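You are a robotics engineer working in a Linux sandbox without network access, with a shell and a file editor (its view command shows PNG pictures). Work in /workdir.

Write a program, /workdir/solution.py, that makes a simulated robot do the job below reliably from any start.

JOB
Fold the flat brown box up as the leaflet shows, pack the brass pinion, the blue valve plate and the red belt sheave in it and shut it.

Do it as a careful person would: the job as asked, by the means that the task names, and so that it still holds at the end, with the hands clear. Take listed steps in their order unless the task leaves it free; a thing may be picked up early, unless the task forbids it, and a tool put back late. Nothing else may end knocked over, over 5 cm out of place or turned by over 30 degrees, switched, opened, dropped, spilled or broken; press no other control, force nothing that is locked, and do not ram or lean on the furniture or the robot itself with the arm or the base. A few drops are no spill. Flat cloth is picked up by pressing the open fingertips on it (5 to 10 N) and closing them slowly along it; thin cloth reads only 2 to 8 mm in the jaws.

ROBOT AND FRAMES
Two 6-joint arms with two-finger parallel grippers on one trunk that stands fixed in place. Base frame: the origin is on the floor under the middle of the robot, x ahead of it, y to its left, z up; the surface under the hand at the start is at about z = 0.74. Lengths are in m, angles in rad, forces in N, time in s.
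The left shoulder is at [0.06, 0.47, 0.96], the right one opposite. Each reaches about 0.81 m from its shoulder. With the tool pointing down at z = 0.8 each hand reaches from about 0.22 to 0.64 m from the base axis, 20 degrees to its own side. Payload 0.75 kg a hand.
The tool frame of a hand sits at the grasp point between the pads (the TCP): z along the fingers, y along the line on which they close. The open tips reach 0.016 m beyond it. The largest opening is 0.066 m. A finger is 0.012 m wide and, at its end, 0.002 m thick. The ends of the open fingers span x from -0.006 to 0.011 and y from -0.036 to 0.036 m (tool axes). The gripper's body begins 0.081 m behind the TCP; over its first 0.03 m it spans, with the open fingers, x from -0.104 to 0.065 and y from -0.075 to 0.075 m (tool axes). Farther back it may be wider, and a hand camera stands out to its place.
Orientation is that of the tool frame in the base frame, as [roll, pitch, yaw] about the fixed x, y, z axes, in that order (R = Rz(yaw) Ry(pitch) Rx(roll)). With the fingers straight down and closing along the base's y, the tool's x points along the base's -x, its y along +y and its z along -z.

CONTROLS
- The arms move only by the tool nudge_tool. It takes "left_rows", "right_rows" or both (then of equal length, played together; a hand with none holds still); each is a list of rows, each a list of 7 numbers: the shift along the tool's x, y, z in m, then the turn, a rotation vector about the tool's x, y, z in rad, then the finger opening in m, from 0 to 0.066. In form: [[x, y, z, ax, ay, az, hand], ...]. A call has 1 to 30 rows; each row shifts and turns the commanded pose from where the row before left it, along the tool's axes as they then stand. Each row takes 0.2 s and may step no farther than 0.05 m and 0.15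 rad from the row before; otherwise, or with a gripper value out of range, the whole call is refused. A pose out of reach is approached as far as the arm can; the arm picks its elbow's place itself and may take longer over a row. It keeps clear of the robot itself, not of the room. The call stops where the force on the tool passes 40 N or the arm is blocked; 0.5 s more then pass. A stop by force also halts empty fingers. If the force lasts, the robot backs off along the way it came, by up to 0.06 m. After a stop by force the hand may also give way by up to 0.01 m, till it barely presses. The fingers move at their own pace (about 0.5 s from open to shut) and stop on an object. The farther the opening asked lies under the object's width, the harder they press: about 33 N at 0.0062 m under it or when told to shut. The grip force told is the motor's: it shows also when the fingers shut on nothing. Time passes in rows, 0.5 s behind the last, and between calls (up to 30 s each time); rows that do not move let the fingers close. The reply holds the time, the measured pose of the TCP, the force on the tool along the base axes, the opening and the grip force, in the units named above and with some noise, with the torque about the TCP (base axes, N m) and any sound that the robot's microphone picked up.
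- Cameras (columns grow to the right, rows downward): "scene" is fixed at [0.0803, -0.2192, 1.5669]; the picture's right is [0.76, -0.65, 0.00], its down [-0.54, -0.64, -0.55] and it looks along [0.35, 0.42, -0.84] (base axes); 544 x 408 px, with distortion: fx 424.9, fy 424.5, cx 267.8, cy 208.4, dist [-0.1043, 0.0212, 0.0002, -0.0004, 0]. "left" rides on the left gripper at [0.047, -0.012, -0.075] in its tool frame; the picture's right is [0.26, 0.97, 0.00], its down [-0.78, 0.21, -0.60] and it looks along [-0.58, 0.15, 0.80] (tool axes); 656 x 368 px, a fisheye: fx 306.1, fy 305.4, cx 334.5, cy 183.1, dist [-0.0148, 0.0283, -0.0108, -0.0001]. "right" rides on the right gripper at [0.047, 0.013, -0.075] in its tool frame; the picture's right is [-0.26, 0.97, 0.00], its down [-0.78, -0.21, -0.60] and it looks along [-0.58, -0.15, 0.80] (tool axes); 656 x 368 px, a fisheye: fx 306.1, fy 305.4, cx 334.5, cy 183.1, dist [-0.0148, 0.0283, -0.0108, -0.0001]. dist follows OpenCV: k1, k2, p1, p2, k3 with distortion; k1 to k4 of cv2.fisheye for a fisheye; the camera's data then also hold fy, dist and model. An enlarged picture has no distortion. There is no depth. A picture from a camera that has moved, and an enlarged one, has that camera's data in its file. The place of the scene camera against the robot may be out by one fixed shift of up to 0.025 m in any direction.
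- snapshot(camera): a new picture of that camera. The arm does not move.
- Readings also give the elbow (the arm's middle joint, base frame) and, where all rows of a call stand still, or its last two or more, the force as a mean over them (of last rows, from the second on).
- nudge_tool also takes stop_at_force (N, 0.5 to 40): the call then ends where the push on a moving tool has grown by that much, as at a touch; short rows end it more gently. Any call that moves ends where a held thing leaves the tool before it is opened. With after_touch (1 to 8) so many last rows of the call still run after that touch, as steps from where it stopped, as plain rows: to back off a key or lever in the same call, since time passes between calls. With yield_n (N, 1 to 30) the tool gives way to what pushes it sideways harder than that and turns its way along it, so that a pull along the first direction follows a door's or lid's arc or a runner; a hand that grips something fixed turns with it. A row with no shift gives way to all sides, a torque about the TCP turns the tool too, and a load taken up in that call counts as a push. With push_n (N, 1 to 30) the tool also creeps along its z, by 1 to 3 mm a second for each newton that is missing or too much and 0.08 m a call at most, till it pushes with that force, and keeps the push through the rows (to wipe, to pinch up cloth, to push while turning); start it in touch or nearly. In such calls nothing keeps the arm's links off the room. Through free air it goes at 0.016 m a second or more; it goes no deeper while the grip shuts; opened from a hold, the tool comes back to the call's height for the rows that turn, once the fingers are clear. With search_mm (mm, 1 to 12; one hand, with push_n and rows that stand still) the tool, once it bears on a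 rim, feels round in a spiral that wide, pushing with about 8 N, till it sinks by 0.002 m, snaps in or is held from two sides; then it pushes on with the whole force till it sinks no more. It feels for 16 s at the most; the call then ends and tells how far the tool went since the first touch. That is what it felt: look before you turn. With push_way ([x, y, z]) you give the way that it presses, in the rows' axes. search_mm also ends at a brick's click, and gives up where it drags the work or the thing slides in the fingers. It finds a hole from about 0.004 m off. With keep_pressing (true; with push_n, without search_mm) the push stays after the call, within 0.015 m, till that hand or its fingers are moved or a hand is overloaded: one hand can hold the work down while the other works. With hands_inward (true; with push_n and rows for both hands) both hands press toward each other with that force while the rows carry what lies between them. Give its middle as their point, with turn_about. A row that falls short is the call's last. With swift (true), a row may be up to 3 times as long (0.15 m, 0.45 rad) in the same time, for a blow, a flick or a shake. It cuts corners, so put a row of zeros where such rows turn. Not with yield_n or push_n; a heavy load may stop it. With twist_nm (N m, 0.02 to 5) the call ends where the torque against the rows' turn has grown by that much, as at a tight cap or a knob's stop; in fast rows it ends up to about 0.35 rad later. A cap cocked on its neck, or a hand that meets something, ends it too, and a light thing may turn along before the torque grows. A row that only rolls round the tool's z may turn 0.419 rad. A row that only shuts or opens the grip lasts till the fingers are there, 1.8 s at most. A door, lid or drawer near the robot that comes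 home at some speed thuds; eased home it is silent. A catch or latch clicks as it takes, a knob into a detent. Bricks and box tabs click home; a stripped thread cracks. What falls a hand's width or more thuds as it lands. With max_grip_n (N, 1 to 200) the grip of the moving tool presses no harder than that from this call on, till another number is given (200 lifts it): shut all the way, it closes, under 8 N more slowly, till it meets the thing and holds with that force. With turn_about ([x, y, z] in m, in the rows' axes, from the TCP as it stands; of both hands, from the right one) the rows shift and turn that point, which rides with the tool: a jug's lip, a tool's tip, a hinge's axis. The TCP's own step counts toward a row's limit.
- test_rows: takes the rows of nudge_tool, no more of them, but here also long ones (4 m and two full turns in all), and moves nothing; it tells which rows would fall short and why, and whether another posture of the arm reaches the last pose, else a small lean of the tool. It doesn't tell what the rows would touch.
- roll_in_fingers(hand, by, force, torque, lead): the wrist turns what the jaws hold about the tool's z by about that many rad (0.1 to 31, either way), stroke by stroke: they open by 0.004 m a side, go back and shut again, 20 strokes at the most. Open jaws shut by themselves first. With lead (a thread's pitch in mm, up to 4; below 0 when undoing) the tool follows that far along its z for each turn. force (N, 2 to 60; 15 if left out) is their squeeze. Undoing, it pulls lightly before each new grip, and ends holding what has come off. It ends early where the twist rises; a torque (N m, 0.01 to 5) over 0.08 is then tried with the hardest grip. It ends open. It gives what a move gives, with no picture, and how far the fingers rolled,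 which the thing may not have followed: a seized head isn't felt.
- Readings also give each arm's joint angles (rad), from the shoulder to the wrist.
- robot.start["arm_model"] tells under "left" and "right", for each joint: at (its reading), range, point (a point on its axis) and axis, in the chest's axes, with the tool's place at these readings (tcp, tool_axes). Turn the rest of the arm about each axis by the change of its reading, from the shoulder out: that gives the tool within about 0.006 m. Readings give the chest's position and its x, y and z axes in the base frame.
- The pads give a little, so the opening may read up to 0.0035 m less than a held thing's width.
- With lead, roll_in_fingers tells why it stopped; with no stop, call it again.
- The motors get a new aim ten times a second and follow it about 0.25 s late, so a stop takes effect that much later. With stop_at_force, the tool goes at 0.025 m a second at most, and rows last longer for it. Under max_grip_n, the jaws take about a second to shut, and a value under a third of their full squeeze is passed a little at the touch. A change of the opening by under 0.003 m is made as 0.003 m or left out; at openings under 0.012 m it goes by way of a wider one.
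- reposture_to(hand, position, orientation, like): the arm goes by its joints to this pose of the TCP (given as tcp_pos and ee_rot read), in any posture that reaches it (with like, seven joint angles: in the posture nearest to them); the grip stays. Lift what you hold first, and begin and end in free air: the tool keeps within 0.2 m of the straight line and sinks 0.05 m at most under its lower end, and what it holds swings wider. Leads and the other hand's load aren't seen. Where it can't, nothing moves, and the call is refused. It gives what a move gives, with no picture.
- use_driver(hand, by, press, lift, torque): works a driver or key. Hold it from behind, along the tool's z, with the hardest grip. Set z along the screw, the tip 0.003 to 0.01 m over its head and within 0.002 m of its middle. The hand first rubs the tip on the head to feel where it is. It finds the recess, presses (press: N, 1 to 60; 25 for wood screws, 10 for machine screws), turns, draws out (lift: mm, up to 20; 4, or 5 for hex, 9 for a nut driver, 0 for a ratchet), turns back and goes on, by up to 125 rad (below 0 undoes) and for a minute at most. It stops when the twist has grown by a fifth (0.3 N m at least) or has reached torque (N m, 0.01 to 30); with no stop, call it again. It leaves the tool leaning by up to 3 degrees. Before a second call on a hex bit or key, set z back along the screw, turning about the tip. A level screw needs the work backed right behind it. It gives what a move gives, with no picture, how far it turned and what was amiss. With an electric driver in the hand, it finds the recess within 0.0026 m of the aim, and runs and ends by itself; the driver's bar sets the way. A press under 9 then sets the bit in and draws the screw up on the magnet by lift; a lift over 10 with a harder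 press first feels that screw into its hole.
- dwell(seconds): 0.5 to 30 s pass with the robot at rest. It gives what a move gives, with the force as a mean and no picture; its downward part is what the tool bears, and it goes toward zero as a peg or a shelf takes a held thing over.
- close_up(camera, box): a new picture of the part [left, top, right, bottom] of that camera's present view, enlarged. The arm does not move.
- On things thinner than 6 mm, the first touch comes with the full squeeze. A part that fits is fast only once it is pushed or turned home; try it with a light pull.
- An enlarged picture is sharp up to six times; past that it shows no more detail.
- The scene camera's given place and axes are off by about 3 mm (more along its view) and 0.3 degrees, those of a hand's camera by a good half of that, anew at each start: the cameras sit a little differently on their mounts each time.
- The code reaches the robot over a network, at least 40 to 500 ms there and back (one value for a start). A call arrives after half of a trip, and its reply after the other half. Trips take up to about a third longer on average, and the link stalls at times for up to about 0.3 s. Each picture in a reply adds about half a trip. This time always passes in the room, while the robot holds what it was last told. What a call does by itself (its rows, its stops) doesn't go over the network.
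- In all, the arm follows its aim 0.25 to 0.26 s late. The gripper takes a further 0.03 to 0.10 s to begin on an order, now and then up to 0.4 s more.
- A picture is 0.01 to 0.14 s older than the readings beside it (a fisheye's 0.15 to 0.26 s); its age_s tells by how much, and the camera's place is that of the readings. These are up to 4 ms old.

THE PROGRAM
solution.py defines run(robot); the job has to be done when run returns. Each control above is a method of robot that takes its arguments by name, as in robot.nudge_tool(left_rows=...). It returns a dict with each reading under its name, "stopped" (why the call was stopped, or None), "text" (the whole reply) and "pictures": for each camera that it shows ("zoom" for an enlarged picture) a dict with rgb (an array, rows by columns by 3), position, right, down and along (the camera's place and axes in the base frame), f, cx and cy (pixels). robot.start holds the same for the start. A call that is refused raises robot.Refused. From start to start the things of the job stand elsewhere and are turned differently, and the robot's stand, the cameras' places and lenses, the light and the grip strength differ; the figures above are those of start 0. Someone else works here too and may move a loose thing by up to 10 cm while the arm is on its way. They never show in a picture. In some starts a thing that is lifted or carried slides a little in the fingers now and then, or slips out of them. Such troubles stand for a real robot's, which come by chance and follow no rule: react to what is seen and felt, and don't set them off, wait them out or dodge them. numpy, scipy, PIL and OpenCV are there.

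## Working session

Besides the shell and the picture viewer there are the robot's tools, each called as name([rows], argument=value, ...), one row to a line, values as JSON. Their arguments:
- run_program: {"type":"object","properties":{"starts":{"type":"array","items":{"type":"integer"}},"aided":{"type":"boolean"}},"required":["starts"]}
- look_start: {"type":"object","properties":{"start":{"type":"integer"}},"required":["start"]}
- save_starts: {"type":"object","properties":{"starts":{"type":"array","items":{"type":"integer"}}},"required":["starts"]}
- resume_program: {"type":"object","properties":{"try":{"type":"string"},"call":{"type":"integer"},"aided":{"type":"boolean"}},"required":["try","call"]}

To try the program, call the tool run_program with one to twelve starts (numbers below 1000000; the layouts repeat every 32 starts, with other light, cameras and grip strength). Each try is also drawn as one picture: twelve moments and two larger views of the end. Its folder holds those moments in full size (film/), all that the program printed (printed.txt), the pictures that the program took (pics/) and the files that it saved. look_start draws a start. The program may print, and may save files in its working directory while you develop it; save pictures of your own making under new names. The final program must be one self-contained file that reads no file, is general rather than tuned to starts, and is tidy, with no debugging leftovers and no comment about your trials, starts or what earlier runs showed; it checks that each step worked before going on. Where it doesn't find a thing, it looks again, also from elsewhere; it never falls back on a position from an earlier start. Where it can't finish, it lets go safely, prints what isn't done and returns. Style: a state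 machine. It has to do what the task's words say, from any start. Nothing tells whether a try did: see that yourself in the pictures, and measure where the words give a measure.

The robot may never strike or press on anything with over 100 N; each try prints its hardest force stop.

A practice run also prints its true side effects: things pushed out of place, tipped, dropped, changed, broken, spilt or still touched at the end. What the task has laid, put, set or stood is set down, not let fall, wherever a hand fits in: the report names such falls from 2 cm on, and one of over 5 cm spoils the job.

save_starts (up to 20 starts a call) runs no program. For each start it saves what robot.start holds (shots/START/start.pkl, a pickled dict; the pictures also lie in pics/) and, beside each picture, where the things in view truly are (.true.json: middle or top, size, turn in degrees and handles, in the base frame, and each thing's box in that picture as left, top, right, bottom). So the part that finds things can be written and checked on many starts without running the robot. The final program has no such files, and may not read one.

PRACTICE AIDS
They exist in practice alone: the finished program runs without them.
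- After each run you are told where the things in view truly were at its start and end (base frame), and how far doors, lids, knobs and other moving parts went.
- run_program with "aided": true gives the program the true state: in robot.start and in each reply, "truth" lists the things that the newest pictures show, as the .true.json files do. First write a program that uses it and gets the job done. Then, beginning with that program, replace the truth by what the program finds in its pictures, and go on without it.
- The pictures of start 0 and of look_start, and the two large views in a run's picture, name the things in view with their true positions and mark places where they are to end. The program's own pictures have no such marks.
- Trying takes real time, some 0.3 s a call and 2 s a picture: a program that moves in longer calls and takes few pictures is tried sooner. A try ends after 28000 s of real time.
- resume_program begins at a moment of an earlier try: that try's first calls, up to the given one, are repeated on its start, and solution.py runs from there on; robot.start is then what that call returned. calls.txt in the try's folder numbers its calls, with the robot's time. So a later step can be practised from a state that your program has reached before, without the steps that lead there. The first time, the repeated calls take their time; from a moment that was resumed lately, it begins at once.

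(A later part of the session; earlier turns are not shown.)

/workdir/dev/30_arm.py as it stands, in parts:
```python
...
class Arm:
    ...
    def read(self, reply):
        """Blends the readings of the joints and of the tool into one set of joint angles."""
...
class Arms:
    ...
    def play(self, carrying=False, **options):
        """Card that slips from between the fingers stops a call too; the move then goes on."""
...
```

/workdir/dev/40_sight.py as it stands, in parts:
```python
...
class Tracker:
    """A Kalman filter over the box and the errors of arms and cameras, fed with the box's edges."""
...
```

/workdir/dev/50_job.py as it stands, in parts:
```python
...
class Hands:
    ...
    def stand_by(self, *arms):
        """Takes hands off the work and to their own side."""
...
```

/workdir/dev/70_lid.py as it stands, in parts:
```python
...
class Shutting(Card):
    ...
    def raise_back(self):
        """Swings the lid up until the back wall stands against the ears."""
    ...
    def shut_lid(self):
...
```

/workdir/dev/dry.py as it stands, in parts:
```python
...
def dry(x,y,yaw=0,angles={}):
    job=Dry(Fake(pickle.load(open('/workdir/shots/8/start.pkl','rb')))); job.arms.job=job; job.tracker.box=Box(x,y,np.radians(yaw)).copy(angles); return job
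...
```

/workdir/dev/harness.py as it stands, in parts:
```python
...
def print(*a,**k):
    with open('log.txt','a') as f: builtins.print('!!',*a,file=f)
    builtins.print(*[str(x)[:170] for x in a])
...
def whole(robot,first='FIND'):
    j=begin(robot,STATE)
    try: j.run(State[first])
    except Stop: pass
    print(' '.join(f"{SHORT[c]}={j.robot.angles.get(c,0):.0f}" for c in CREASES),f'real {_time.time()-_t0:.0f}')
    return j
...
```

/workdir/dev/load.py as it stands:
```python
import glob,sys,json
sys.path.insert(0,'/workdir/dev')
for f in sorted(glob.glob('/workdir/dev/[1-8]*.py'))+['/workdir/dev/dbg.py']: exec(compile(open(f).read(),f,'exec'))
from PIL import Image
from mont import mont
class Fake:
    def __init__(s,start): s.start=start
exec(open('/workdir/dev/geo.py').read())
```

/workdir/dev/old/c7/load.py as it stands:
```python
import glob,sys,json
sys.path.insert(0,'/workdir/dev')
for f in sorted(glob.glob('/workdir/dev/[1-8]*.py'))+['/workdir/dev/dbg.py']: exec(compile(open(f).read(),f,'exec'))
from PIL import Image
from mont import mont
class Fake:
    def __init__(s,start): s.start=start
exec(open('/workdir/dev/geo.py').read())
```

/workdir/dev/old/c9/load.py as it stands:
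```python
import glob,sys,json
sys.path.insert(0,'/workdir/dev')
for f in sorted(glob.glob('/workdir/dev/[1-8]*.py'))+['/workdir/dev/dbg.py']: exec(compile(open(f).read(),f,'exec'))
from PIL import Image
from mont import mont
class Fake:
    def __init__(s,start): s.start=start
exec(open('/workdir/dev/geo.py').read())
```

```bash
cd /workdir && cat dev/80_job.py dev/60_pack.py dev/final dev/mk dev/harness.py
```

```text
class State(Enum):
    FIND = "find the box"
    CLEAR = "put the parts aside"
    PLACE = "slide the box into reach"
    FAR_SIDE = "fold up the far side"
    NEAR_SIDE = "fold up the near side"
    BACK_EARS = "turn in the back ears"
    FRONT_EARS = "turn in the front ears"
    FRONT_WALL = "roll the front wall over the ears"
    BACK_WALL = "raise the back wall"
    PACK = "pack the three parts"
    FAR_WING = "fold the lid's far wing"
    NEAR_WING = "fold the lid's near wing"
    FLAP = "fold the lid's flap"
    SHUT = "shut the lid"
    DONE = "done"


ORDER = list(State)
TRIES = 4
# The creases that a state may leave anywhere when it is broken off
LOOSE = {State.FAR_SIDE: [sweep("far side", 0, 120)],
         State.NEAR_SIDE: [sweep("near side", 0, 120)],
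         State.FRONT_WALL: [FRONT_SHAPES],
         State.BACK_WALL: [LID_SHAPES],
         State.PACK: [LID_SHAPES],
         State.FAR_WING: [LID_SHAPES, sweep("far wing", 0, 120)],
         State.NEAR_WING: [LID_SHAPES, sweep("near wing", 0, 120)],
         State.FLAP: [LID_SHAPES, sweep("flap", 0, 90)],
         State.SHUT: [LID_SHAPES, sweep("flap", 30, 90)]}


class Job(Folding, Packing, Shutting):
    """The state machine. A step that has checked its work leads to the next state; one in trouble is done again."""

    def find_box(self):
        """Finds the blank, then learns the errors of the arms by looking at it from several postures."""
        box, area = self.tracker.search([self.scene], 180, np.inf)
        self.note('area', area)  #dev
        if area < 0.046:
            self.stand_by(self.left, self.right)
            self.arms.play()
            box, area = self.tracker.search([self.view(arm) for arm in (None, *self.arms.both)], 180, np.inf)
        if area < 0.029:
            raise Trouble("the box is not to be seen")
        self.tracker.box = box
        self.tracker.loosen(30, 4)
        for lean, spin, height in ((0, 0, 0.20), (40, -80, 0.10), (15, 80, 0.12), (45, 20, 0.09)):
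            for arm in self.arms.both:
                axes = rz(-arm.side * (1.0 + lean / 80)) @ ry(-np.radians(lean)) @ DOWN @ rz(np.radians(spin))
                arm.swing(np.array([0.38, 0.08 + 0.14 * arm.side, TABLE + height]), axes)
            self.look(0, 0, calibrating=True)

    def step(self, state):
        return {State.FIND: self.find_box,
                State.CLEAR: self.clear_ground,
                State.PLACE: partial(self.line_up, 0.385, 0.09),
                State.FAR_SIDE: partial(self.fold_side, 1),
                State.NEAR_SIDE: partial(self.fold_side, -1),
                State.BACK_EARS: partial(self.fold_ears, "back"),
                State.FRONT_EARS: partial(self.fold_ears, "front"),
                State.FRONT_WALL: self.fold_front,
                State.BACK_WALL: self.raise_back,
                State.PACK: self.pack_all,
                State.FAR_WING: partial(self.fold_wing, 1),
                State.NEAR_WING: partial(self.fold_wing, -1),
                State.FLAP: self.fold_flap,
                State.SHUT: self.shut_lid}[state]

    def let_go(self, folds):
        """Takes both hands off the work and looks at it afresh."""
        for _ in range(3):
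            with suppress(Trouble, self.robot.Refused):
                for arm in self.arms.both:
                    arm.steps = []
                    arm.line(opening=arm.opening + 0.014 * (arm.opening > 0.002), force=np.zeros(3), rows=4)
                self.stand_by(self.left, self.right)
                self.look(20, 5, folds)
                return

    def run(self, state=State.FIND):
        troubles = Counter()
        while state is not State.DONE and troubles[state] < TRIES:
            self.entered(state)  #dev
            try:
                self.step(state)()
                state = ORDER[ORDER.index(state) + 1]
            except (Trouble, self.robot.Refused) as trouble:
                print(f"Trying to {state.value}: {trouble}")
                troubles[state] += 1
                self.let_go(LOOSE.get(state, ()))
                if isinstance(trouble, Undone) and troubles[state] < TRIES:
                    state = trouble.state
        left = [later.value for later in ORDER[ORDER.index(state):-1]]
        print("Not done: " + ", ".join(left) if left else "The box is folded, packed and shut.")


LEAN = 15
BODY = np.array([(x, y, -0.094) for x in (-0.034, 0.03) for y in (-0.075, 0.075)]
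                + [(0.064, y, -0.084) for y in (-0.028, 0.028)] + [(-0.118, y, -0.096) for y in (-0.022, 0.022)])
LOOKOUTS = [(0.27, -0.32), (0.28, -0.12), (0.42, -0.34), (0.36, 0.0)]
PARKING = [np.array([x, y, TABLE + THICK]) for x in np.arange(0.32, 0.57, 0.02) for y in (-0.23, -0.27, -0.31)]


def leaning(heading):
    """Tool axes that lean toward a heading and close across it."""
    return rz(heading) @ ry(-np.radians(LEAN)) @ DOWN


class Packing(Hands):
    def survey(self, *needed):
        """Finds the parts; for those needed it looks again from elsewhere."""
        missing = set(needed)
        for lookout in [None] + LOOKOUTS:
            if lookout:
                point = np.array([*lookout, TABLE + 0.2])
                self.hover(self.right, point, self.upright(self.right, point, 0), OPEN, point[2])
            self.arms.play()
            views = self.view(self.right), self.view()
            for part in self.parts:
                near, far = (part.find(view, self.box) for view in views)
                share, place, yaw = near if near[0] > min(0.7, far[0]) else far
                self.found(part, near, far)  #dev
                if share > 0.55:
                    part.place, part.yaw = place, yaw
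                    missing.discard(part)
            if not missing:
                return
        raise Trouble(f"the {missing.pop().name} is not to be seen")

    def room(self, part, points, box=True):
        """How far these points keep from the other parts and from the box."""
        outlines = [other.footprint for other in self.parts if other is not part] + ([self.box.footprint] if box else [])
        return min(-cv2.pointPolygonTest(np.float32(outline), (point[0], point[1]), True)
                   for outline in outlines for point in points)

    def grip(self, part, place):
        """The room that the handiest grip on the part would have there, and the tool's axes for it."""
        shoulder, grips = self.right.shoulder, []
        outward = np.arctan2(*(place - shoulder)[1::-1])
        for turn in np.radians(np.arange(-90, 91, 15)) if part.round else [wrap(2 * (part.yaw - outward)) / 2]:
            axes = leaning(outward + turn)
            tip = place - 0.013 * UP
            fingers = [tip + side * 0.036 * axes[:, 1] for side in (-1, 1)]
            room = min(0.572 - np.linalg.norm(tip - (HAND + TIP[2]) * axes[:, 2] - shoulder),
                       (tip + BODY @ axes.T)[:, 0].min() - 0.19,
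                       self.room(part, fingers, self.box.angle["far side"] > 45) - 0.012, 0.02)
            grips.append((room - 0.002 * abs(turn), axes))
        return max(grips, key=lambda grip: grip[0])

    def approach(self, part, axes, opening):
        """Goes over a part and tells whether it still lies there."""
        expected = part.place
        self.hover(self.right, expected - 0.075 * axes[:, 2] + 0.012 * axes[:, 0], axes, opening)
        self.survey(part)
        return np.linalg.norm(part.place - expected) < 0.015

    def back_off(self, part):
        """Rises from a part and looks where it lies now."""
        arm = self.right
        self.rise(arm)
        tip, axes = arm.target
        arm.line(tip + 0.04 * axes[:, 0] + 0.02 * UP, opening=OPEN)
        self.survey(part)

    def slide(self, part, goal):
        """Draws a part over its support with the fingertips on its top."""
        arm = self.right
        axes = self.upright(arm, part.place, 0) if part.place[0] > 0.3 else self.tool(-20, 0, 90)
        if self.approach(part, axes, 0.022):
            arm.line(part.place + 0.025 * UP)
            self.land(arm, part.place - 0.001 * UP, 8)
            self.probe('on')  #dev
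            way = (goal - part.place) * (1, 1, 0)
            arm.line(force=arm.last.force + 3 * unit(way))
            arm.line(arm.target[0] + way, pace=0.012)
            arm.wait(1)
            self.probe('slid')  #dev
            self.back_off(part)

    def handier(self, part):
        """A place near the part, with a free way to it, where it is easier to take."""
        def worth(goal):
            clear = self.room(part, np.linspace(part.place, goal, 5)[1:]) - part.radius
            return min(self.grip(part, goal)[0], 0.01) + min(clear, 0.005) - 0.05 * np.linalg.norm(goal - part.place)

        return max((part.place + far * np.array([*way, 0]) for far in (0.03, 0.06, 0.09) for way in CIRCLE), key=worth)

    def pick(self, part):
        """Tries to take a part and tells whether the fingers hold it."""
        arm = self.right
        room, axes = self.grip(part, part.place)
        if room < 0:
            self.slide(part, self.handier(part))
            return False
        if not self.approach(part, axes, OPEN):
            return False
        axes = axes if part.round else self.grip(part, part.place)[1]
        tip = part.place - 0.012 * UP + 0.002 * np.cross(axes[:, 1], UP)
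        arm.line(tip + 0.025 * UP, axes, pace=0.02)
        arm.line(tip, pace=0.008)
        arm.wait(1)
        self.probe('down')  #dev
        arm.wait(5, 0.0)
        self.arms.play()
        self.probe('shut')  #dev
        if abs(arm.opening - part.width) < 0.006:
            return True
        arm.wait(3, OPEN)
        self.back_off(part)
        return False

    def set_down(self, tip, axes, height):
        arm = self.right
        self.rise(arm, TABLE + height)
        arm.line(np.r_[tip[:2], TABLE + height], axes, pace=0.03)
        arm.line(tip + 0.015 * UP, pace=0.015)
        arm.line(tip, pace=0.005)
        arm.line(force=-3 * UP, rows=2)
        self.arms.play(carrying=True)
        self.probe('set')  #dev

    def carry(self, part, goal, heading, height):
        """Takes the part in the fingers to a place of its top's middle, or back if the way is barred."""
        arm = self.right
        tip, axes = arm.target
        try:
            self.set_down(goal + (tip[2] - part.place[2]) * UP, leaning(heading), height)
        except Trouble as trouble:
            print(f"Carrying the {part.name}: {trouble}")
            if arm.opening > part.width - 0.008:
                self.set_down(tip, axes, height)
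        arm.line(opening=part.width + 0.012, force=np.zeros(3), rows=4)
        self.back_off(part)

    def park(self, part):
        """Puts a part aside, clear of the ground that the folding takes."""
        for _ in range(8):
            if part.footprint[:, 1].max() < -0.185 and self.grip(part, part.place)[0] > 0:
                return
            if self.pick(part):
                goal = max(PARKING, key=lambda goal: min(self.room(part, [goal]), 0.07) - 0.03 * np.linalg.norm(goal - part.place))
                self.carry(part, goal, np.arctan2(*(goal - self.right.shoulder)[1::-1]), 0.04)
        raise Trouble(f"the {part.name} could not be put aside")

    def pack(self, part):
        for _ in range(8):
            u, v, _ = self.box.local(part.place)
            if np.hypot(u - part.spot[0], v - part.spot[1]) < 12:
                return
            if abs(u) < 88 and abs(v) < 72:
                self.slide(part, self.box.at(*part.spot, 21))
            elif self.pick(part):
                self.carry(part, self.box.at(*part.spot, 21), self.box.yaw + np.pi / 2, 0.07)
        raise Trouble(f"the {part.name} could not be packed")

    def clear_ground(self):
        self.stand_by(self.left)
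        self.survey(*self.parts)
        for part in sorted(self.parts, key=lambda part: part.place[1]) + self.parts:
            self.park(part)

    def pack_all(self):
        self.stand_by(self.right)
        self.look()
        self.survey(*self.parts)
        for part in self.parts * 2:
            self.pack(part)
#!/bin/bash
cd /workdir; (cat dev/[1-8]*.py | grep -v '#dev$' | sed 's/self.fits = \[tracker.update(view, calibrating) for view in views\]/for view in views:\n                tracker.update(view, calibrating)/'; printf '\n\ndef run(robot):\n    Job(robot).run()\n') > solution.py; python3 -m py_compile solution.py; wc -l solution.py; python3 -m pyflakes solution.py 2>&1 | head
#!/bin/bash
# dev/mk [state.pkl] < experiment
cd /workdir; (cat dev/[1-8]*.py dev/dbg.py dev/harness.py; if [ -n "$1" ]; then echo "STATE='$(base64 -w0 $1)'"; else echo STATE=None; fi; cat -) > solution.py; python3 -m py_compile solution.py


class Counted:
    angles={}; seen={}; things={}
    def __init__(s, robot, n=0): s._r=robot; s.start=robot.start; s.Refused=robot.Refused; s.n=n
    def __getattr__(s,k):
        f=getattr(s._r,k)
        def g(**kw):
            s.n+=1; r=f(**kw); s.angles.update(true_angles(r)); s.things.update(truth(r))
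            if 'flat brown box' in truth(r): s.seen['truth']=r['truth']
            if 'clock' in r: s.seen['clock']=r['clock']
            if r.get('heard'): log('   HEARD',s.n,r['heard'])
            return r
        return g
import builtins, time as _time
VERBOSE=False; STOP=None; _t0=_time.time()
def log(*a):
    with open('log.txt','a') as f: builtins.print(*a,file=f)
    if VERBOSE: builtins.print(*a)
def print(*a,**k):
    with open('log.txt','a') as f: builtins.print('!!',*a,file=f)
    builtins.print(*[str(x)[:170] for x in a])
class Stop(BaseException): pass
def save(job,name):
    job.arms.play()
    r=job.robot; rep=job.arms.reply; job.arms.reply={k:v for k,v in rep.items() if k!='pictures'}
    def flat(o): return {k:v for k,v in o.__dict__.items() if k not in ('robot','arms','left','right','both','tracker','box','scene','parts','views')}
    pickle.dump(dict(n=r.n,parts=[(p.place,p.yaw) for p in job.parts],scene={k:v for k,v in job.scene.picture.items() if k!='rgb'},job=flat(job),arms=flat(job.arms),tracker=flat(job.tracker),box=flat(job.box),angles=dict(r.angles),left={**flat(job.left),'done':tuple(job.left.done)},right={**flat(job.right),'done':tuple(job.right.done)}),open(f'state_{r.n}_{name}.pkl','wb'))
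    log(f'## call {r.n} {name} real {_time.time()-_t0:.0f}')
def entered(job,state):
    save(job,state.name)
    if state.name==STOP: raise Stop
Hands.entered=entered; Hands.note=lambda s,*a: log('  ',*a)
def begin(robot,state=None):
    C=Counted(robot)
    if state:
        import base64; S=pickle.loads(base64.b64decode(state)); C.n=S['n']; C.angles.update(S.get('angles',{}))
        C.start={**S['arms']['reply'],'pictures':{'scene':{**S['scene'],'rgb':np.zeros((408,544,3),np.uint8)}}}
    job=Job(C); JOB[:]=[job]
    if state:
        for k,o in dict(job=job,arms=job.arms,left=job.left,right=job.right,tracker=job.tracker,box=job.box).items(): o.__dict__.update(S[k])
        for a in job.arms.both: a.done=Step(*a.done)
        for p,x in zip(job.parts,S.get('parts',[])): p.place,p.yaw=x
    return job
def whole(robot,first='FIND'):
    j=begin(robot,STATE)
    try: j.run(State[first])
    except Stop: pass
    print(' '.join(f"{SHORT[c]}={j.robot.angles.get(c,0):.0f}" for c in CREASES),f'real {_time.time()-_t0:.0f}')
    return j
def rep(job,tag,*arms):
    log('  ',tag,tdiff(job.arms.reply),*[f"| {a.name[0]} {np.round(job.box.local(a.pose[0])).astype(int)} e{np.round(job.box.axes.T@(a.pose[0]-a.target[0])*1000).astype(int)} F{np.round(job.box.axes.T@a.force).astype(int)} g{a.opening*1000:.1f}".replace('  ',' ').replace('[ ','[') for a in arms])
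def zoom(job,name,size=0.13,at=(0,0,20)):
    im=job.overview(job.box.at(*at),size).picture['rgb']; cv2.imwrite(f'z_{job.robot.n:03d}_{name}.png',np.asarray(im)[...,::-1])
def err(job):
    r=job.robot.seen; B=truth(r).get('flat brown box'); b=job.box
    s=f"t={r.get('clock',0):.0f} "
    if B: s+=f"d{np.round((b.origin[:2]-B['centre'][:2])*1000).astype(int)}{np.degrees(b.yaw)-B['yaw']:.0f} @{B['centre'][:2]}{B['yaw']:.0f}"+(f" TILT{B['tilt']}" if B['tilt'] else '')
    else: s+=f"est@{np.round(b.origin[:2],3)}{np.degrees(b.yaw):.0f}"
    for c,a in b.angle.items():
        t=job.robot.angles.get(c,0); was=job.said.get(c,(0,0))
        if abs(a-was[1])>=2 or abs(t-was[0])>=2: s+=f" {SHORT[c]}={t:.0f}/{a:.0f}"+(f"({job.tracker.doubt(c):.0f})" if job.tracker.doubt(c)>2.5 else ''); job.said[c]=t,a
    return s
_look=Hands.look
def look(self,*a,**k):
    n=self.robot.n; views=_look(self,*a,**k)
    ims=[draw(self.tracker,v) for v in views]; ims=[cv2.resize(i,(int(i.shape[1]*400/i.shape[0]),400),interpolation=cv2.INTER_AREA) for i in ims]
    cv2.imwrite(f'd_{self.robot.n:03d}.jpg',np.hstack(ims)[...,::-1])
    if not isinstance(next(iter(self.__dict__.setdefault('said',{}).values()),()),tuple): self.said={}
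    log(f'look {self.robot.n}',self.fits,f'm{self.misfit:.2f}',err(self)); return views
Hands.look=look
def probe(self,tag):
    if PROBE is True or str(tag).split()[0] in PROBE or not any(a.steps for a in self.arms.both):
        self.arms.play(); rep(self,tag,*([a for a in self.arms.both if a.done.force[2]>-14 and a.target[0][2]<TABLE+0.19] or self.arms.both))
        if str(tag).split()[0] in ZOOM and not str(tag).split()[-1].isdigit():
            zoom(self,str(tag).replace(' ','_'),0.16,(0,0,60))
            for a in self.arms.both: cv2.imwrite(f'z_{self.robot.n:03d}_{a.name}.png',np.asarray(self.view(a).picture['rgb'])[...,::-1])
Hands.probe=probe; PROBE=[]; ZOOM=[]
_told={}
def tdiff(r):
    B=truth(r).get('flat brown box',{}); now={SHORT[c]:round(a) for c,a in true_angles(r).items()}
    now={k:v for k,v in now.items() if abs(_told.get(k,0)-v)>=2}
    if B and (B['tilt'] or np.hypot(*np.subtract(B['centre'][:2],_told.get('xy',(0,0))))>0.0025): now['@']=f"{B['centre'][:2]}{B['yaw']:.0f}"+(f"T{B['tilt']}" if B['tilt'] else ''); _told['xy']=B['centre'][:2]
    _told.update(now); return ' '.join(f'{k}={v}' for k,v in now.items())
def halted(self,moving,stop): log('   HALT',stop[:40],[(a.name,np.round(a.force).tolist(),round(a.opening*1000,1)) for a in self.both])
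Arms.halted=halted
def found(self,part,near,far):
    T=self.robot.things.get(part.name)
    def f(x): return f"{x[0]:.2f}"+('' if x[1] is None or x[0]<0.5 else f"{np.round((x[1][:2]-T['centre'][:2])*1000).astype(int)}"+('' if part.round else f"{(np.degrees(x[2])-T['yaw']+90)%180-90:.0f}") if T else f"{np.round(x[1][:2],3)}")
    self.__dict__.setdefault('ftxt',[]).append(f"{part.paint} {T['centre'][:2] if T else ''} {f(near)} {f(far)}")
    if part is self.parts[-1]: log('  seen',self.robot.n,' | '.join(self.__dict__.pop('ftxt')))
Hands.found=found
EVERY=False
_take=Arms.take
def take(self,reply):
    _take(self,reply)
    if EVERY: rep(JOB[0],f'call {self.robot.n}',*self.both)
Arms.take=take; JOB=[]
```

```bash
cd /workdir && cat dev/30_arm.py dev/dry.py
```

```text
# The arms. A pose is that of the point where the shut fingertips meet.

UPPER_ARM, BEND, FOREARM, HAND = 0.30586, 0.1961, 0.300, 0.1997
TIP = np.array([0.0025, 0.0, 0.016])
OPEN = 0.066
LOWEST = np.array([-3.0, -1.75, 0.40, -3.0, -1.78, -3.0])
HIGHEST = np.array([3.0, 1.20, 3.00, 3.0, 2.14, 3.0])
STIFFNESS = np.array([73.0, 280.0, 215.0, 58.0, 85.0, 25.0])
FRICTION = np.array([4.7, 12.5, 8.0, 2.0, 1.5, 5.0]) / 1000
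SAG = np.array([0.0, -8.0, 3.0, 0.0, -2.5, 0.0]) / 1000

Step = namedtuple("Step", "q opening force")


class OutOfReach(Trouble):
    pass


class Arm:
    """One arm: its kinematics, what is known of its errors, and the steps that it is to take next."""

    def __init__(self, name, reply):
        self.name = name
        self.side = 1 if name == "left" else -1
        self.shoulder = np.array([0.06, 0.47 * self.side, reply["chest position"][2]])
        self.signs = np.array([-1, 1, 1, -1, 1, -1.0]) if name == "left" else np.ones(6)
        self.offset, self.shift, self.bias = np.zeros(6), np.zeros(3), SAG.copy()
        self.read(reply)
        self.anchor(self.opening)

    def chain(self, q):
        """Fingertip pose and Jacobian of a faultless arm."""
        waist = rz(q[0])
        elbow = self.shoulder + waist @ ry(q[1] + BEND)[:, 2] * UPPER_ARM
        forearm = waist @ ry(q[1] + q[2])
        wrist = elbow + forearm[:, 2] * FOREARM
        rolled = forearm @ rz(q[3])
        axes = rolled @ ry(q[4]) @ rz(q[5])
        tip = wrist + axes @ (TIP + HAND * UP)
        turns = np.array([UP, waist[:, 1], waist[:, 1], forearm[:, 2], rolled[:, 1], axes[:, 2]])
        points = np.array([self.shoulder, self.shoulder, elbow, wrist, wrist, wrist])
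        return tip, axes, np.vstack([np.cross(turns, tip - points).T, turns.T])

    def place(self, q):
        """The true pose at these joint readings."""
        tip, axes, _ = self.chain(q + self.offset)
        return tip + self.shift, axes

    def solve(self, tip, axes, near):
        """The joint readings, nearest to those given, at which the true pose is this one."""
        d = tip - self.shift - axes @ (TIP + HAND * UP) - self.shoulder
        c = (d @ d - UPPER_ARM ** 2 - FOREARM ** 2) / (2 * UPPER_ARM * FOREARM)
        if abs(c) > 1:
            raise OutOfReach(f"the {self.name} arm does not reach {np.round(tip, 3)}")
        bend = np.arccos(c)
        q1 = np.arctan2(d[1], d[0])
        q2 = np.arctan2(np.hypot(d[0], d[1]), d[2]) - np.arctan2(FOREARM * np.sin(bend), UPPER_ARM + FOREARM * c) - BEND
        m = (rz(q1) @ ry(q2 + bend + BEND)).T @ axes
        q4, q5, q6 = np.arctan2(m[1, 2], m[0, 2]), np.arccos(np.clip(m[2, 2], -1, 1)), np.arctan2(m[2, 1], -m[2, 0])
        both = wrap(np.array([[q1, q2, bend + BEND, q4, q5, q6],
                              [q1, q2, bend + BEND, q4 + np.pi, -q5, q6 + np.pi]]) - self.offset)
        q = min(both, key=lambda q: np.abs(q - near).sum())
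        if (q < LOWEST).any() or (q > HIGHEST).any():
            raise OutOfReach(f"the {self.name} arm meets a joint limit at {np.round(tip, 3)}")
        return q

    def read(self, reply):
        """Blends the readings of the joints and of the tool into one set of joint angles."""
        joints = reply[self.name + "_joint angles"]
        q = np.array(joints[:2] + joints[3:]) * self.signs
        tip, axes, jacobian = self.chain(q)
        told = Rotation.from_euler("xyz", reply[self.name + "_ee_rot"]).as_matrix()
        miss = np.r_[reply[self.name + "_tcp_pos"] + axes @ TIP - tip, rotvec(told @ axes.T)]
        weight = 1 / np.array([0.0003] * 3 + [0.002] * 3)
        system = np.vstack([jacobian * weight[:, None], np.eye(6) / 0.0007])
        self.q = q + np.linalg.lstsq(system, np.r_[miss * weight, np.zeros(6)], rcond=None)[0]
        self.opening = reply[self.name + "_gripper_width"]
        self.force = np.array(reply[self.name + "_contact_force"])

    def anchor(self, opening):
        """The robot's own aim now is the pose that it reads."""
        self.aim, self.way, self.steps = self.q.copy(), np.zeros(6), []
        self.done = Step(self.q.copy(), min(opening, OPEN), np.zeros(3))

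    @property
    def last(self):
        return self.steps[-1] if self.steps else self.done

    @property
    def pose(self):
        return self.place(self.q)

    @property
    def target(self):
        return self.place(self.last.q)

    @property
    def miss(self):
        return self.pose[0] - self.place(self.done.q)[0]

    def line(self, tip=None, axes=None, opening=None, force=None, pace=0.02, rows=1):
        """Queues a straight move, pace m a row. The force is what the tool is to press with at its end."""
        first = self.last
        start, was = self.target
        tip, axes = start if tip is None else np.asarray(tip), was if axes is None else axes
        opening = first.opening if opening is None else opening
        force = first.force if force is None else np.asarray(force, float)
        turn = rotvec(was.T @ axes)
        rows = max(rows, int(np.ceil(max(np.linalg.norm(tip - start), 0.25 * np.linalg.norm(turn)) / pace)))
        for share in np.arange(1, rows + 1) / rows:
            q = self.solve(start + (tip - start) * share, was @ rotation(turn * share), self.last.q)
            self.steps.append(Step(q, opening, first.force + (force - first.force) * share))

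    def swing(self, tip, axes, opening=None):
        """Queues a move by the joints that eases to its end."""
        first = self.last
        q = self.solve(tip, axes, first.q * [1, 1, 1, 0.3, 0, 0.3] + [0, 0, 0, 0, 1, 0])
        probes = [self.chain(first.q + (q - first.q) * share) for share in np.linspace(0, 1, 9)]
        rows = 2 + int(8 * max(max(np.linalg.norm(b[0] - a[0]) / 0.042, np.linalg.norm(rotvec(a[1].T @ b[1])) / 0.13)
                               for a, b in zip(probes, probes[1:])))
        shares = np.cumsum(np.minimum(np.arange(rows, 0, -1) ** 2, 6))
        self.steps += [Step(first.q + (q - first.q) * share, first.opening if opening is None else opening, np.zeros(3))
                       for share in shares / shares[-1]]

    def wait(self, rows=1, opening=None):
        self.steps += [self.last if opening is None else self.last._replace(opening=opening)] * rows

    def command(self, step):
        """The joint aims that bring the arm to a step against its friction, its sag and the load."""
        was, now = (s.q + self.chain(s.q)[2][:3].T @ s.force / STIFFNESS for s in (self.done, step))
        if step.force[2] < -15 and np.allclose(step.q, self.done.q, atol=1e-4):
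            was = step.q
        self.way, self.done = np.clip(self.way + (now - was) / 0.001, -1, 1), step
        return now + self.bias + FRICTION * self.way

    def learn(self):
        """Takes note of how far from its aim a free arm has come to rest."""
        if not self.done.force.any() and self.target[0][2] > TABLE + 0.015 and np.linalg.norm(self.miss) < 0.012:
            self.bias = self.bias + 0.5 * (self.done.q - self.q)

    def row(self, aim, opening):
        (tip, axes, _), (new_tip, new_axes, _) = self.chain(self.aim), self.chain(aim)
        self.aim = aim
        shift = axes.T @ (new_tip - new_axes @ TIP - tip) + TIP
        return [*map(float, shift), *map(float, rotvec(axes.T @ new_axes)), float(np.clip(opening, 0, OPEN))]

    def parts(self, aim):
        """Into how many rows the way to this aim has to be cut."""
        (tip, axes, _), (new_tip, new_axes, _) = self.chain(self.aim), self.chain(aim)
        return 1 + int(max(np.linalg.norm(new_tip - tip) / 0.045, np.linalg.norm(rotvec(axes.T @ new_axes)) / 0.14))


class Arms:
    """Plays the queued steps of both arms together."""

    def __init__(self, robot):
        self.robot, self.reply, self.clicks = robot, robot.start, 0
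        self.left, self.right = self.both = Arm("left", robot.start), Arm("right", robot.start)

    def take(self, reply):
        self.reply = reply
        for arm in self.both:
            arm.read(reply)

    def level(self):
        """Lets the arm with fewer steps wait for the other."""
        longest = max(len(arm.steps) for arm in self.both)
        for arm in self.both:
            arm.wait(longest - len(arm.steps))

    def rows(self, plan):
        """One call's rows from the start of the plan, and for each row the entry of the plan that it leads to."""
        rows, entries = {arm.name + "_rows": [] for arm in self.both}, []
        for index, entry in enumerate(plan):
            parts = max(arm.parts(aim) for arm, (aim, _) in zip(self.both, entry))
            if len(entries) + parts > 30:
                break
            for left in range(parts, 0, -1):
                for arm, (aim, opening) in zip(self.both, entry):
                    rows[arm.name + "_rows"].append(arm.row(arm.aim + (aim - arm.aim) / left, opening))
            entries += [index] * parts
        return rows, entries

    def play(self, carrying=False, **options):
        """Card that slips from between the fingers stops a call too; the move then goes on."""
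        travelling = [arm for arm in self.both if np.abs(arm.last.q - arm.done.q).max() > 0.05 and not carrying]
        idle = [arm for arm in self.both if not arm.steps]
        self.level()
        plan = [[(arm.aim if arm in idle else arm.command(step), step.opening) for arm, step in zip(self.both, steps)]
                for steps in zip(self.left.steps, self.right.steps)]
        for arm in self.both:
            arm.steps = []
        slips = 0
        while plan:
            rows, entries = self.rows(plan)
            self.take(self.robot.nudge_tool(**rows, **options))
            barred = re.search(r".*(out of reach|would meet).*", self.reply["text"])
            stop = self.reply["stopped"] or (barred[0] if barred else "")
            self.clicks += str(self.reply.get("heard")).count("click")
            if not stop:
                plan = plan[entries[-1] + 1:]
                continue
            row = re.search(r"row (\d+)", stop)
            plan = plan[entries[min(int(row[1]), len(entries)) - 1 if row else -1]:]
            if carrying or slips > 10 or "held thing" not in stop:
                for arm, (_, opening) in zip(self.both, plan[0]):
                    arm.anchor(opening)
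                raise Trouble(f"a move was cut short: {stop}")
            self.halted(self.both, stop)  #dev
            slips += 1
            for arm in self.both:
                arm.aim = arm.q.copy()
        for arm in travelling:
            arm.learn()
# offline walk-through with clearance figures
exec(open('/workdir/dev/load.py').read())
import pickle
class Dry(Job):
    verbose=True
    def look(self,*a,**k): self.arms.play(); return [99]*3
def _play(self,**o):
    import inspect
    who=[f.function for f in inspect.stack()[1:4] if f.function not in ('look','<module>')]
    if not any(a.steps for a in self.both): return
    n=max(len(a.steps) for a in self.both); self.level(); box=self.job.box
    gap=(1e9,0); body={a.name:(1e9,'') for a in self.both}; q3={a.name:9 for a in self.both}; q5=dict(q3); dq=dict.fromkeys(q3,0); xm=dict(q3); xx=dict.fromkeys(q3,0); last=None
    for i,st in enumerate(zip(*[a.steps for a in self.both])):
        if last is not None and all(np.allclose(s.q,l.q) for s,l in zip(st,last)): continue
        C=[]
        for k,(a,s) in enumerate(zip(self.both,st)):
            c=cloud(*a.place(s.q),s.opening); C.append(np.vstack(c)[::3]); P=c[2][::2]
            g={SHORT.get(k,k):v for k,v in panel_gap(box,P[P[:,2]<TABLE+0.26]).items()} if (P[:,2]<TABLE+0.26).any() else {}; g['table']=(P[:,2].min()-TABLE)*1000
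            m=min(g,key=g.get); body[a.name]=min(body[a.name],(g[m],f'{m}@{i}'))
            q3[a.name]=min(q3[a.name],s.q[2]); q5[a.name]=min(q5[a.name],abs(s.q[4])); low=C[-1][C[-1][:,2]<0.875]
            if len(low): xm[a.name]=min(xm[a.name],low[:,0].min()); xx[a.name]=max(xx[a.name],low[:,0].max())
            if last is not None: dq[a.name]=max(dq[a.name],np.abs(s.q-last[k].q).max())
        gap=min(gap,(cKDTree(C[0]).query(C[1])[0].min()*1000,i)); last=st
    print(f"{'/'.join(who[:2]):28s} n={n:3d} gap={gap[0]:.0f}@{gap[1]} "+' | '.join(f"{a.name[0]}: body {body[a.name][0]:.0f} {body[a.name][1]} q3 {q3[a.name]:.2f} q5 {q5[a.name]:.2f} dq {dq[a.name]:.2f} x {xm[a.name]:.2f}..{xx[a.name]:.2f} q456 {np.round(a.steps[-1].q[3:],1)}" for a in self.both))
    for a in self.both: a.done=a.steps[-1]; a.q=a.done.q.copy(); a.opening=a.done.opening; a.steps=[]

Arms.play=_play
def dry(x,y,yaw=0,angles={}):
    job=Dry(Fake(pickle.load(open('/workdir/shots/8/start.pkl','rb')))); job.arms.job=job; job.tracker.box=Box(x,y,np.radians(yaw)).copy(angles); return job
Dry.probe=lambda s,t:None
Dry.note=Dry.found=lambda s,*a:None
```

```bash
cd /workdir && cat > /tmp/t.py <<'E'
exec(open('dev/dry.py').read())
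tray={'far side':90,'near side':90,'far back ear':89,'near back ear':89,'far front ear':89,'near front ear':89,'front wall':90,'wall top':88,'inner wall':91}
j=dry(0.39,-0.01,0,{**tray,'lid':8})
j.stand_by(j.left,j.right); j.arms.play()
j.raise_back()
print()
j=dry(0.39,-0.01,0,{**tray,'back wall':30,'lid':8,'far wing':95,'near wing':95,'flap':50})
Tracker.misfit=lambda s,v:0
j.stand_by(j.left,j.right); j.arms.play()
Tracker.scan=lambda s,v,g:np.zeros(len(g))
j.shut_lid()
E
python3 /tmp/t.py 2>&1 | cut -c1-230
```

```text
                             n= 13 gap=171@0 l: body 289 table@12 q3 1.22 q5 1.22 dq 0.17 x 9.00..0.00 q456 [0.  1.2 1.1] | r: body 289 table@12 q3 1.53 q5 1.28 dq 0.13 x 9.00..0.00 q456 [ 0.   1.3 -0.8]
check_hold/raise_back        n= 36 gap=164@25 l: body 121 FL@16 q3 1.90 q5 0.55 dq 0.11 x 0.34..0.42 q456 [-0.4  0.6 -0.4] | r: body 30 WT@31 q3 1.43 q5 0.61 dq 0.12 x 0.31..0.47 q456 [0.5 0.6 2. ]
raise_back                   n= 68 gap=61@45 l: body 17 FL@0 q3 1.61 q5 0.61 dq 0.14 x 0.33..0.51 q456 [-1.2  1.2  0.7] | r: body 30 WT@0 q3 1.40 q5 0.61 dq 0.05 x 0.31..0.47 q456 [0.4 0.8 2.2]

                             n= 13 gap=171@0 l: body 289 table@12 q3 1.22 q5 1.22 dq 0.17 x 9.00..0.00 q456 [0.  1.2 1.1] | r: body 289 table@12 q3 1.53 q5 1.28 dq 0.13 x 9.00..0.00 q456 [ 0.   1.3 -0.8]
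check_hold/shut_lid          n= 24 gap=294@5 l: body 289 table@0 q3 1.90 q5 1.22 dq 0.00 x 9.00..0.00 q456 [0.  1.2 1.1] | r: body 31 table@20 q3 1.67 q5 0.83 dq 0.11 x 0.32..0.51 q456 [ 1.8  0.8 -0.9]
check_hold/lower_lid         n= 68 gap=60@46 l: body 46 BW@63 q3 1.59 q5 0.67 dq 0.09 x 0.33..0.51 q456 [-1.6  0.7  0.6] | r: body 31 table@0 q3 1.73 q5 0.73 dq 0.25 x 0.33..0.51 q456 [0.4 0.9 0.4]
shut_lid                     n= 77 gap=25@11 l: body 46 BW@0 q3 1.65 q5 0.61 dq 0.13 x 0.33..0.51 q456 [0.  1.2 1.1] | r: body 87 L@53 q3 1.18 q5 0.81 dq 0.14 x 0.33..0.42 q456 [ 0.   1.3 -0.8]
```

```bash
cd /workdir && dev/mk <<'E'
PROBE=['top','in']
def run(robot): whole(robot)
E
```

```text
(no output)
```

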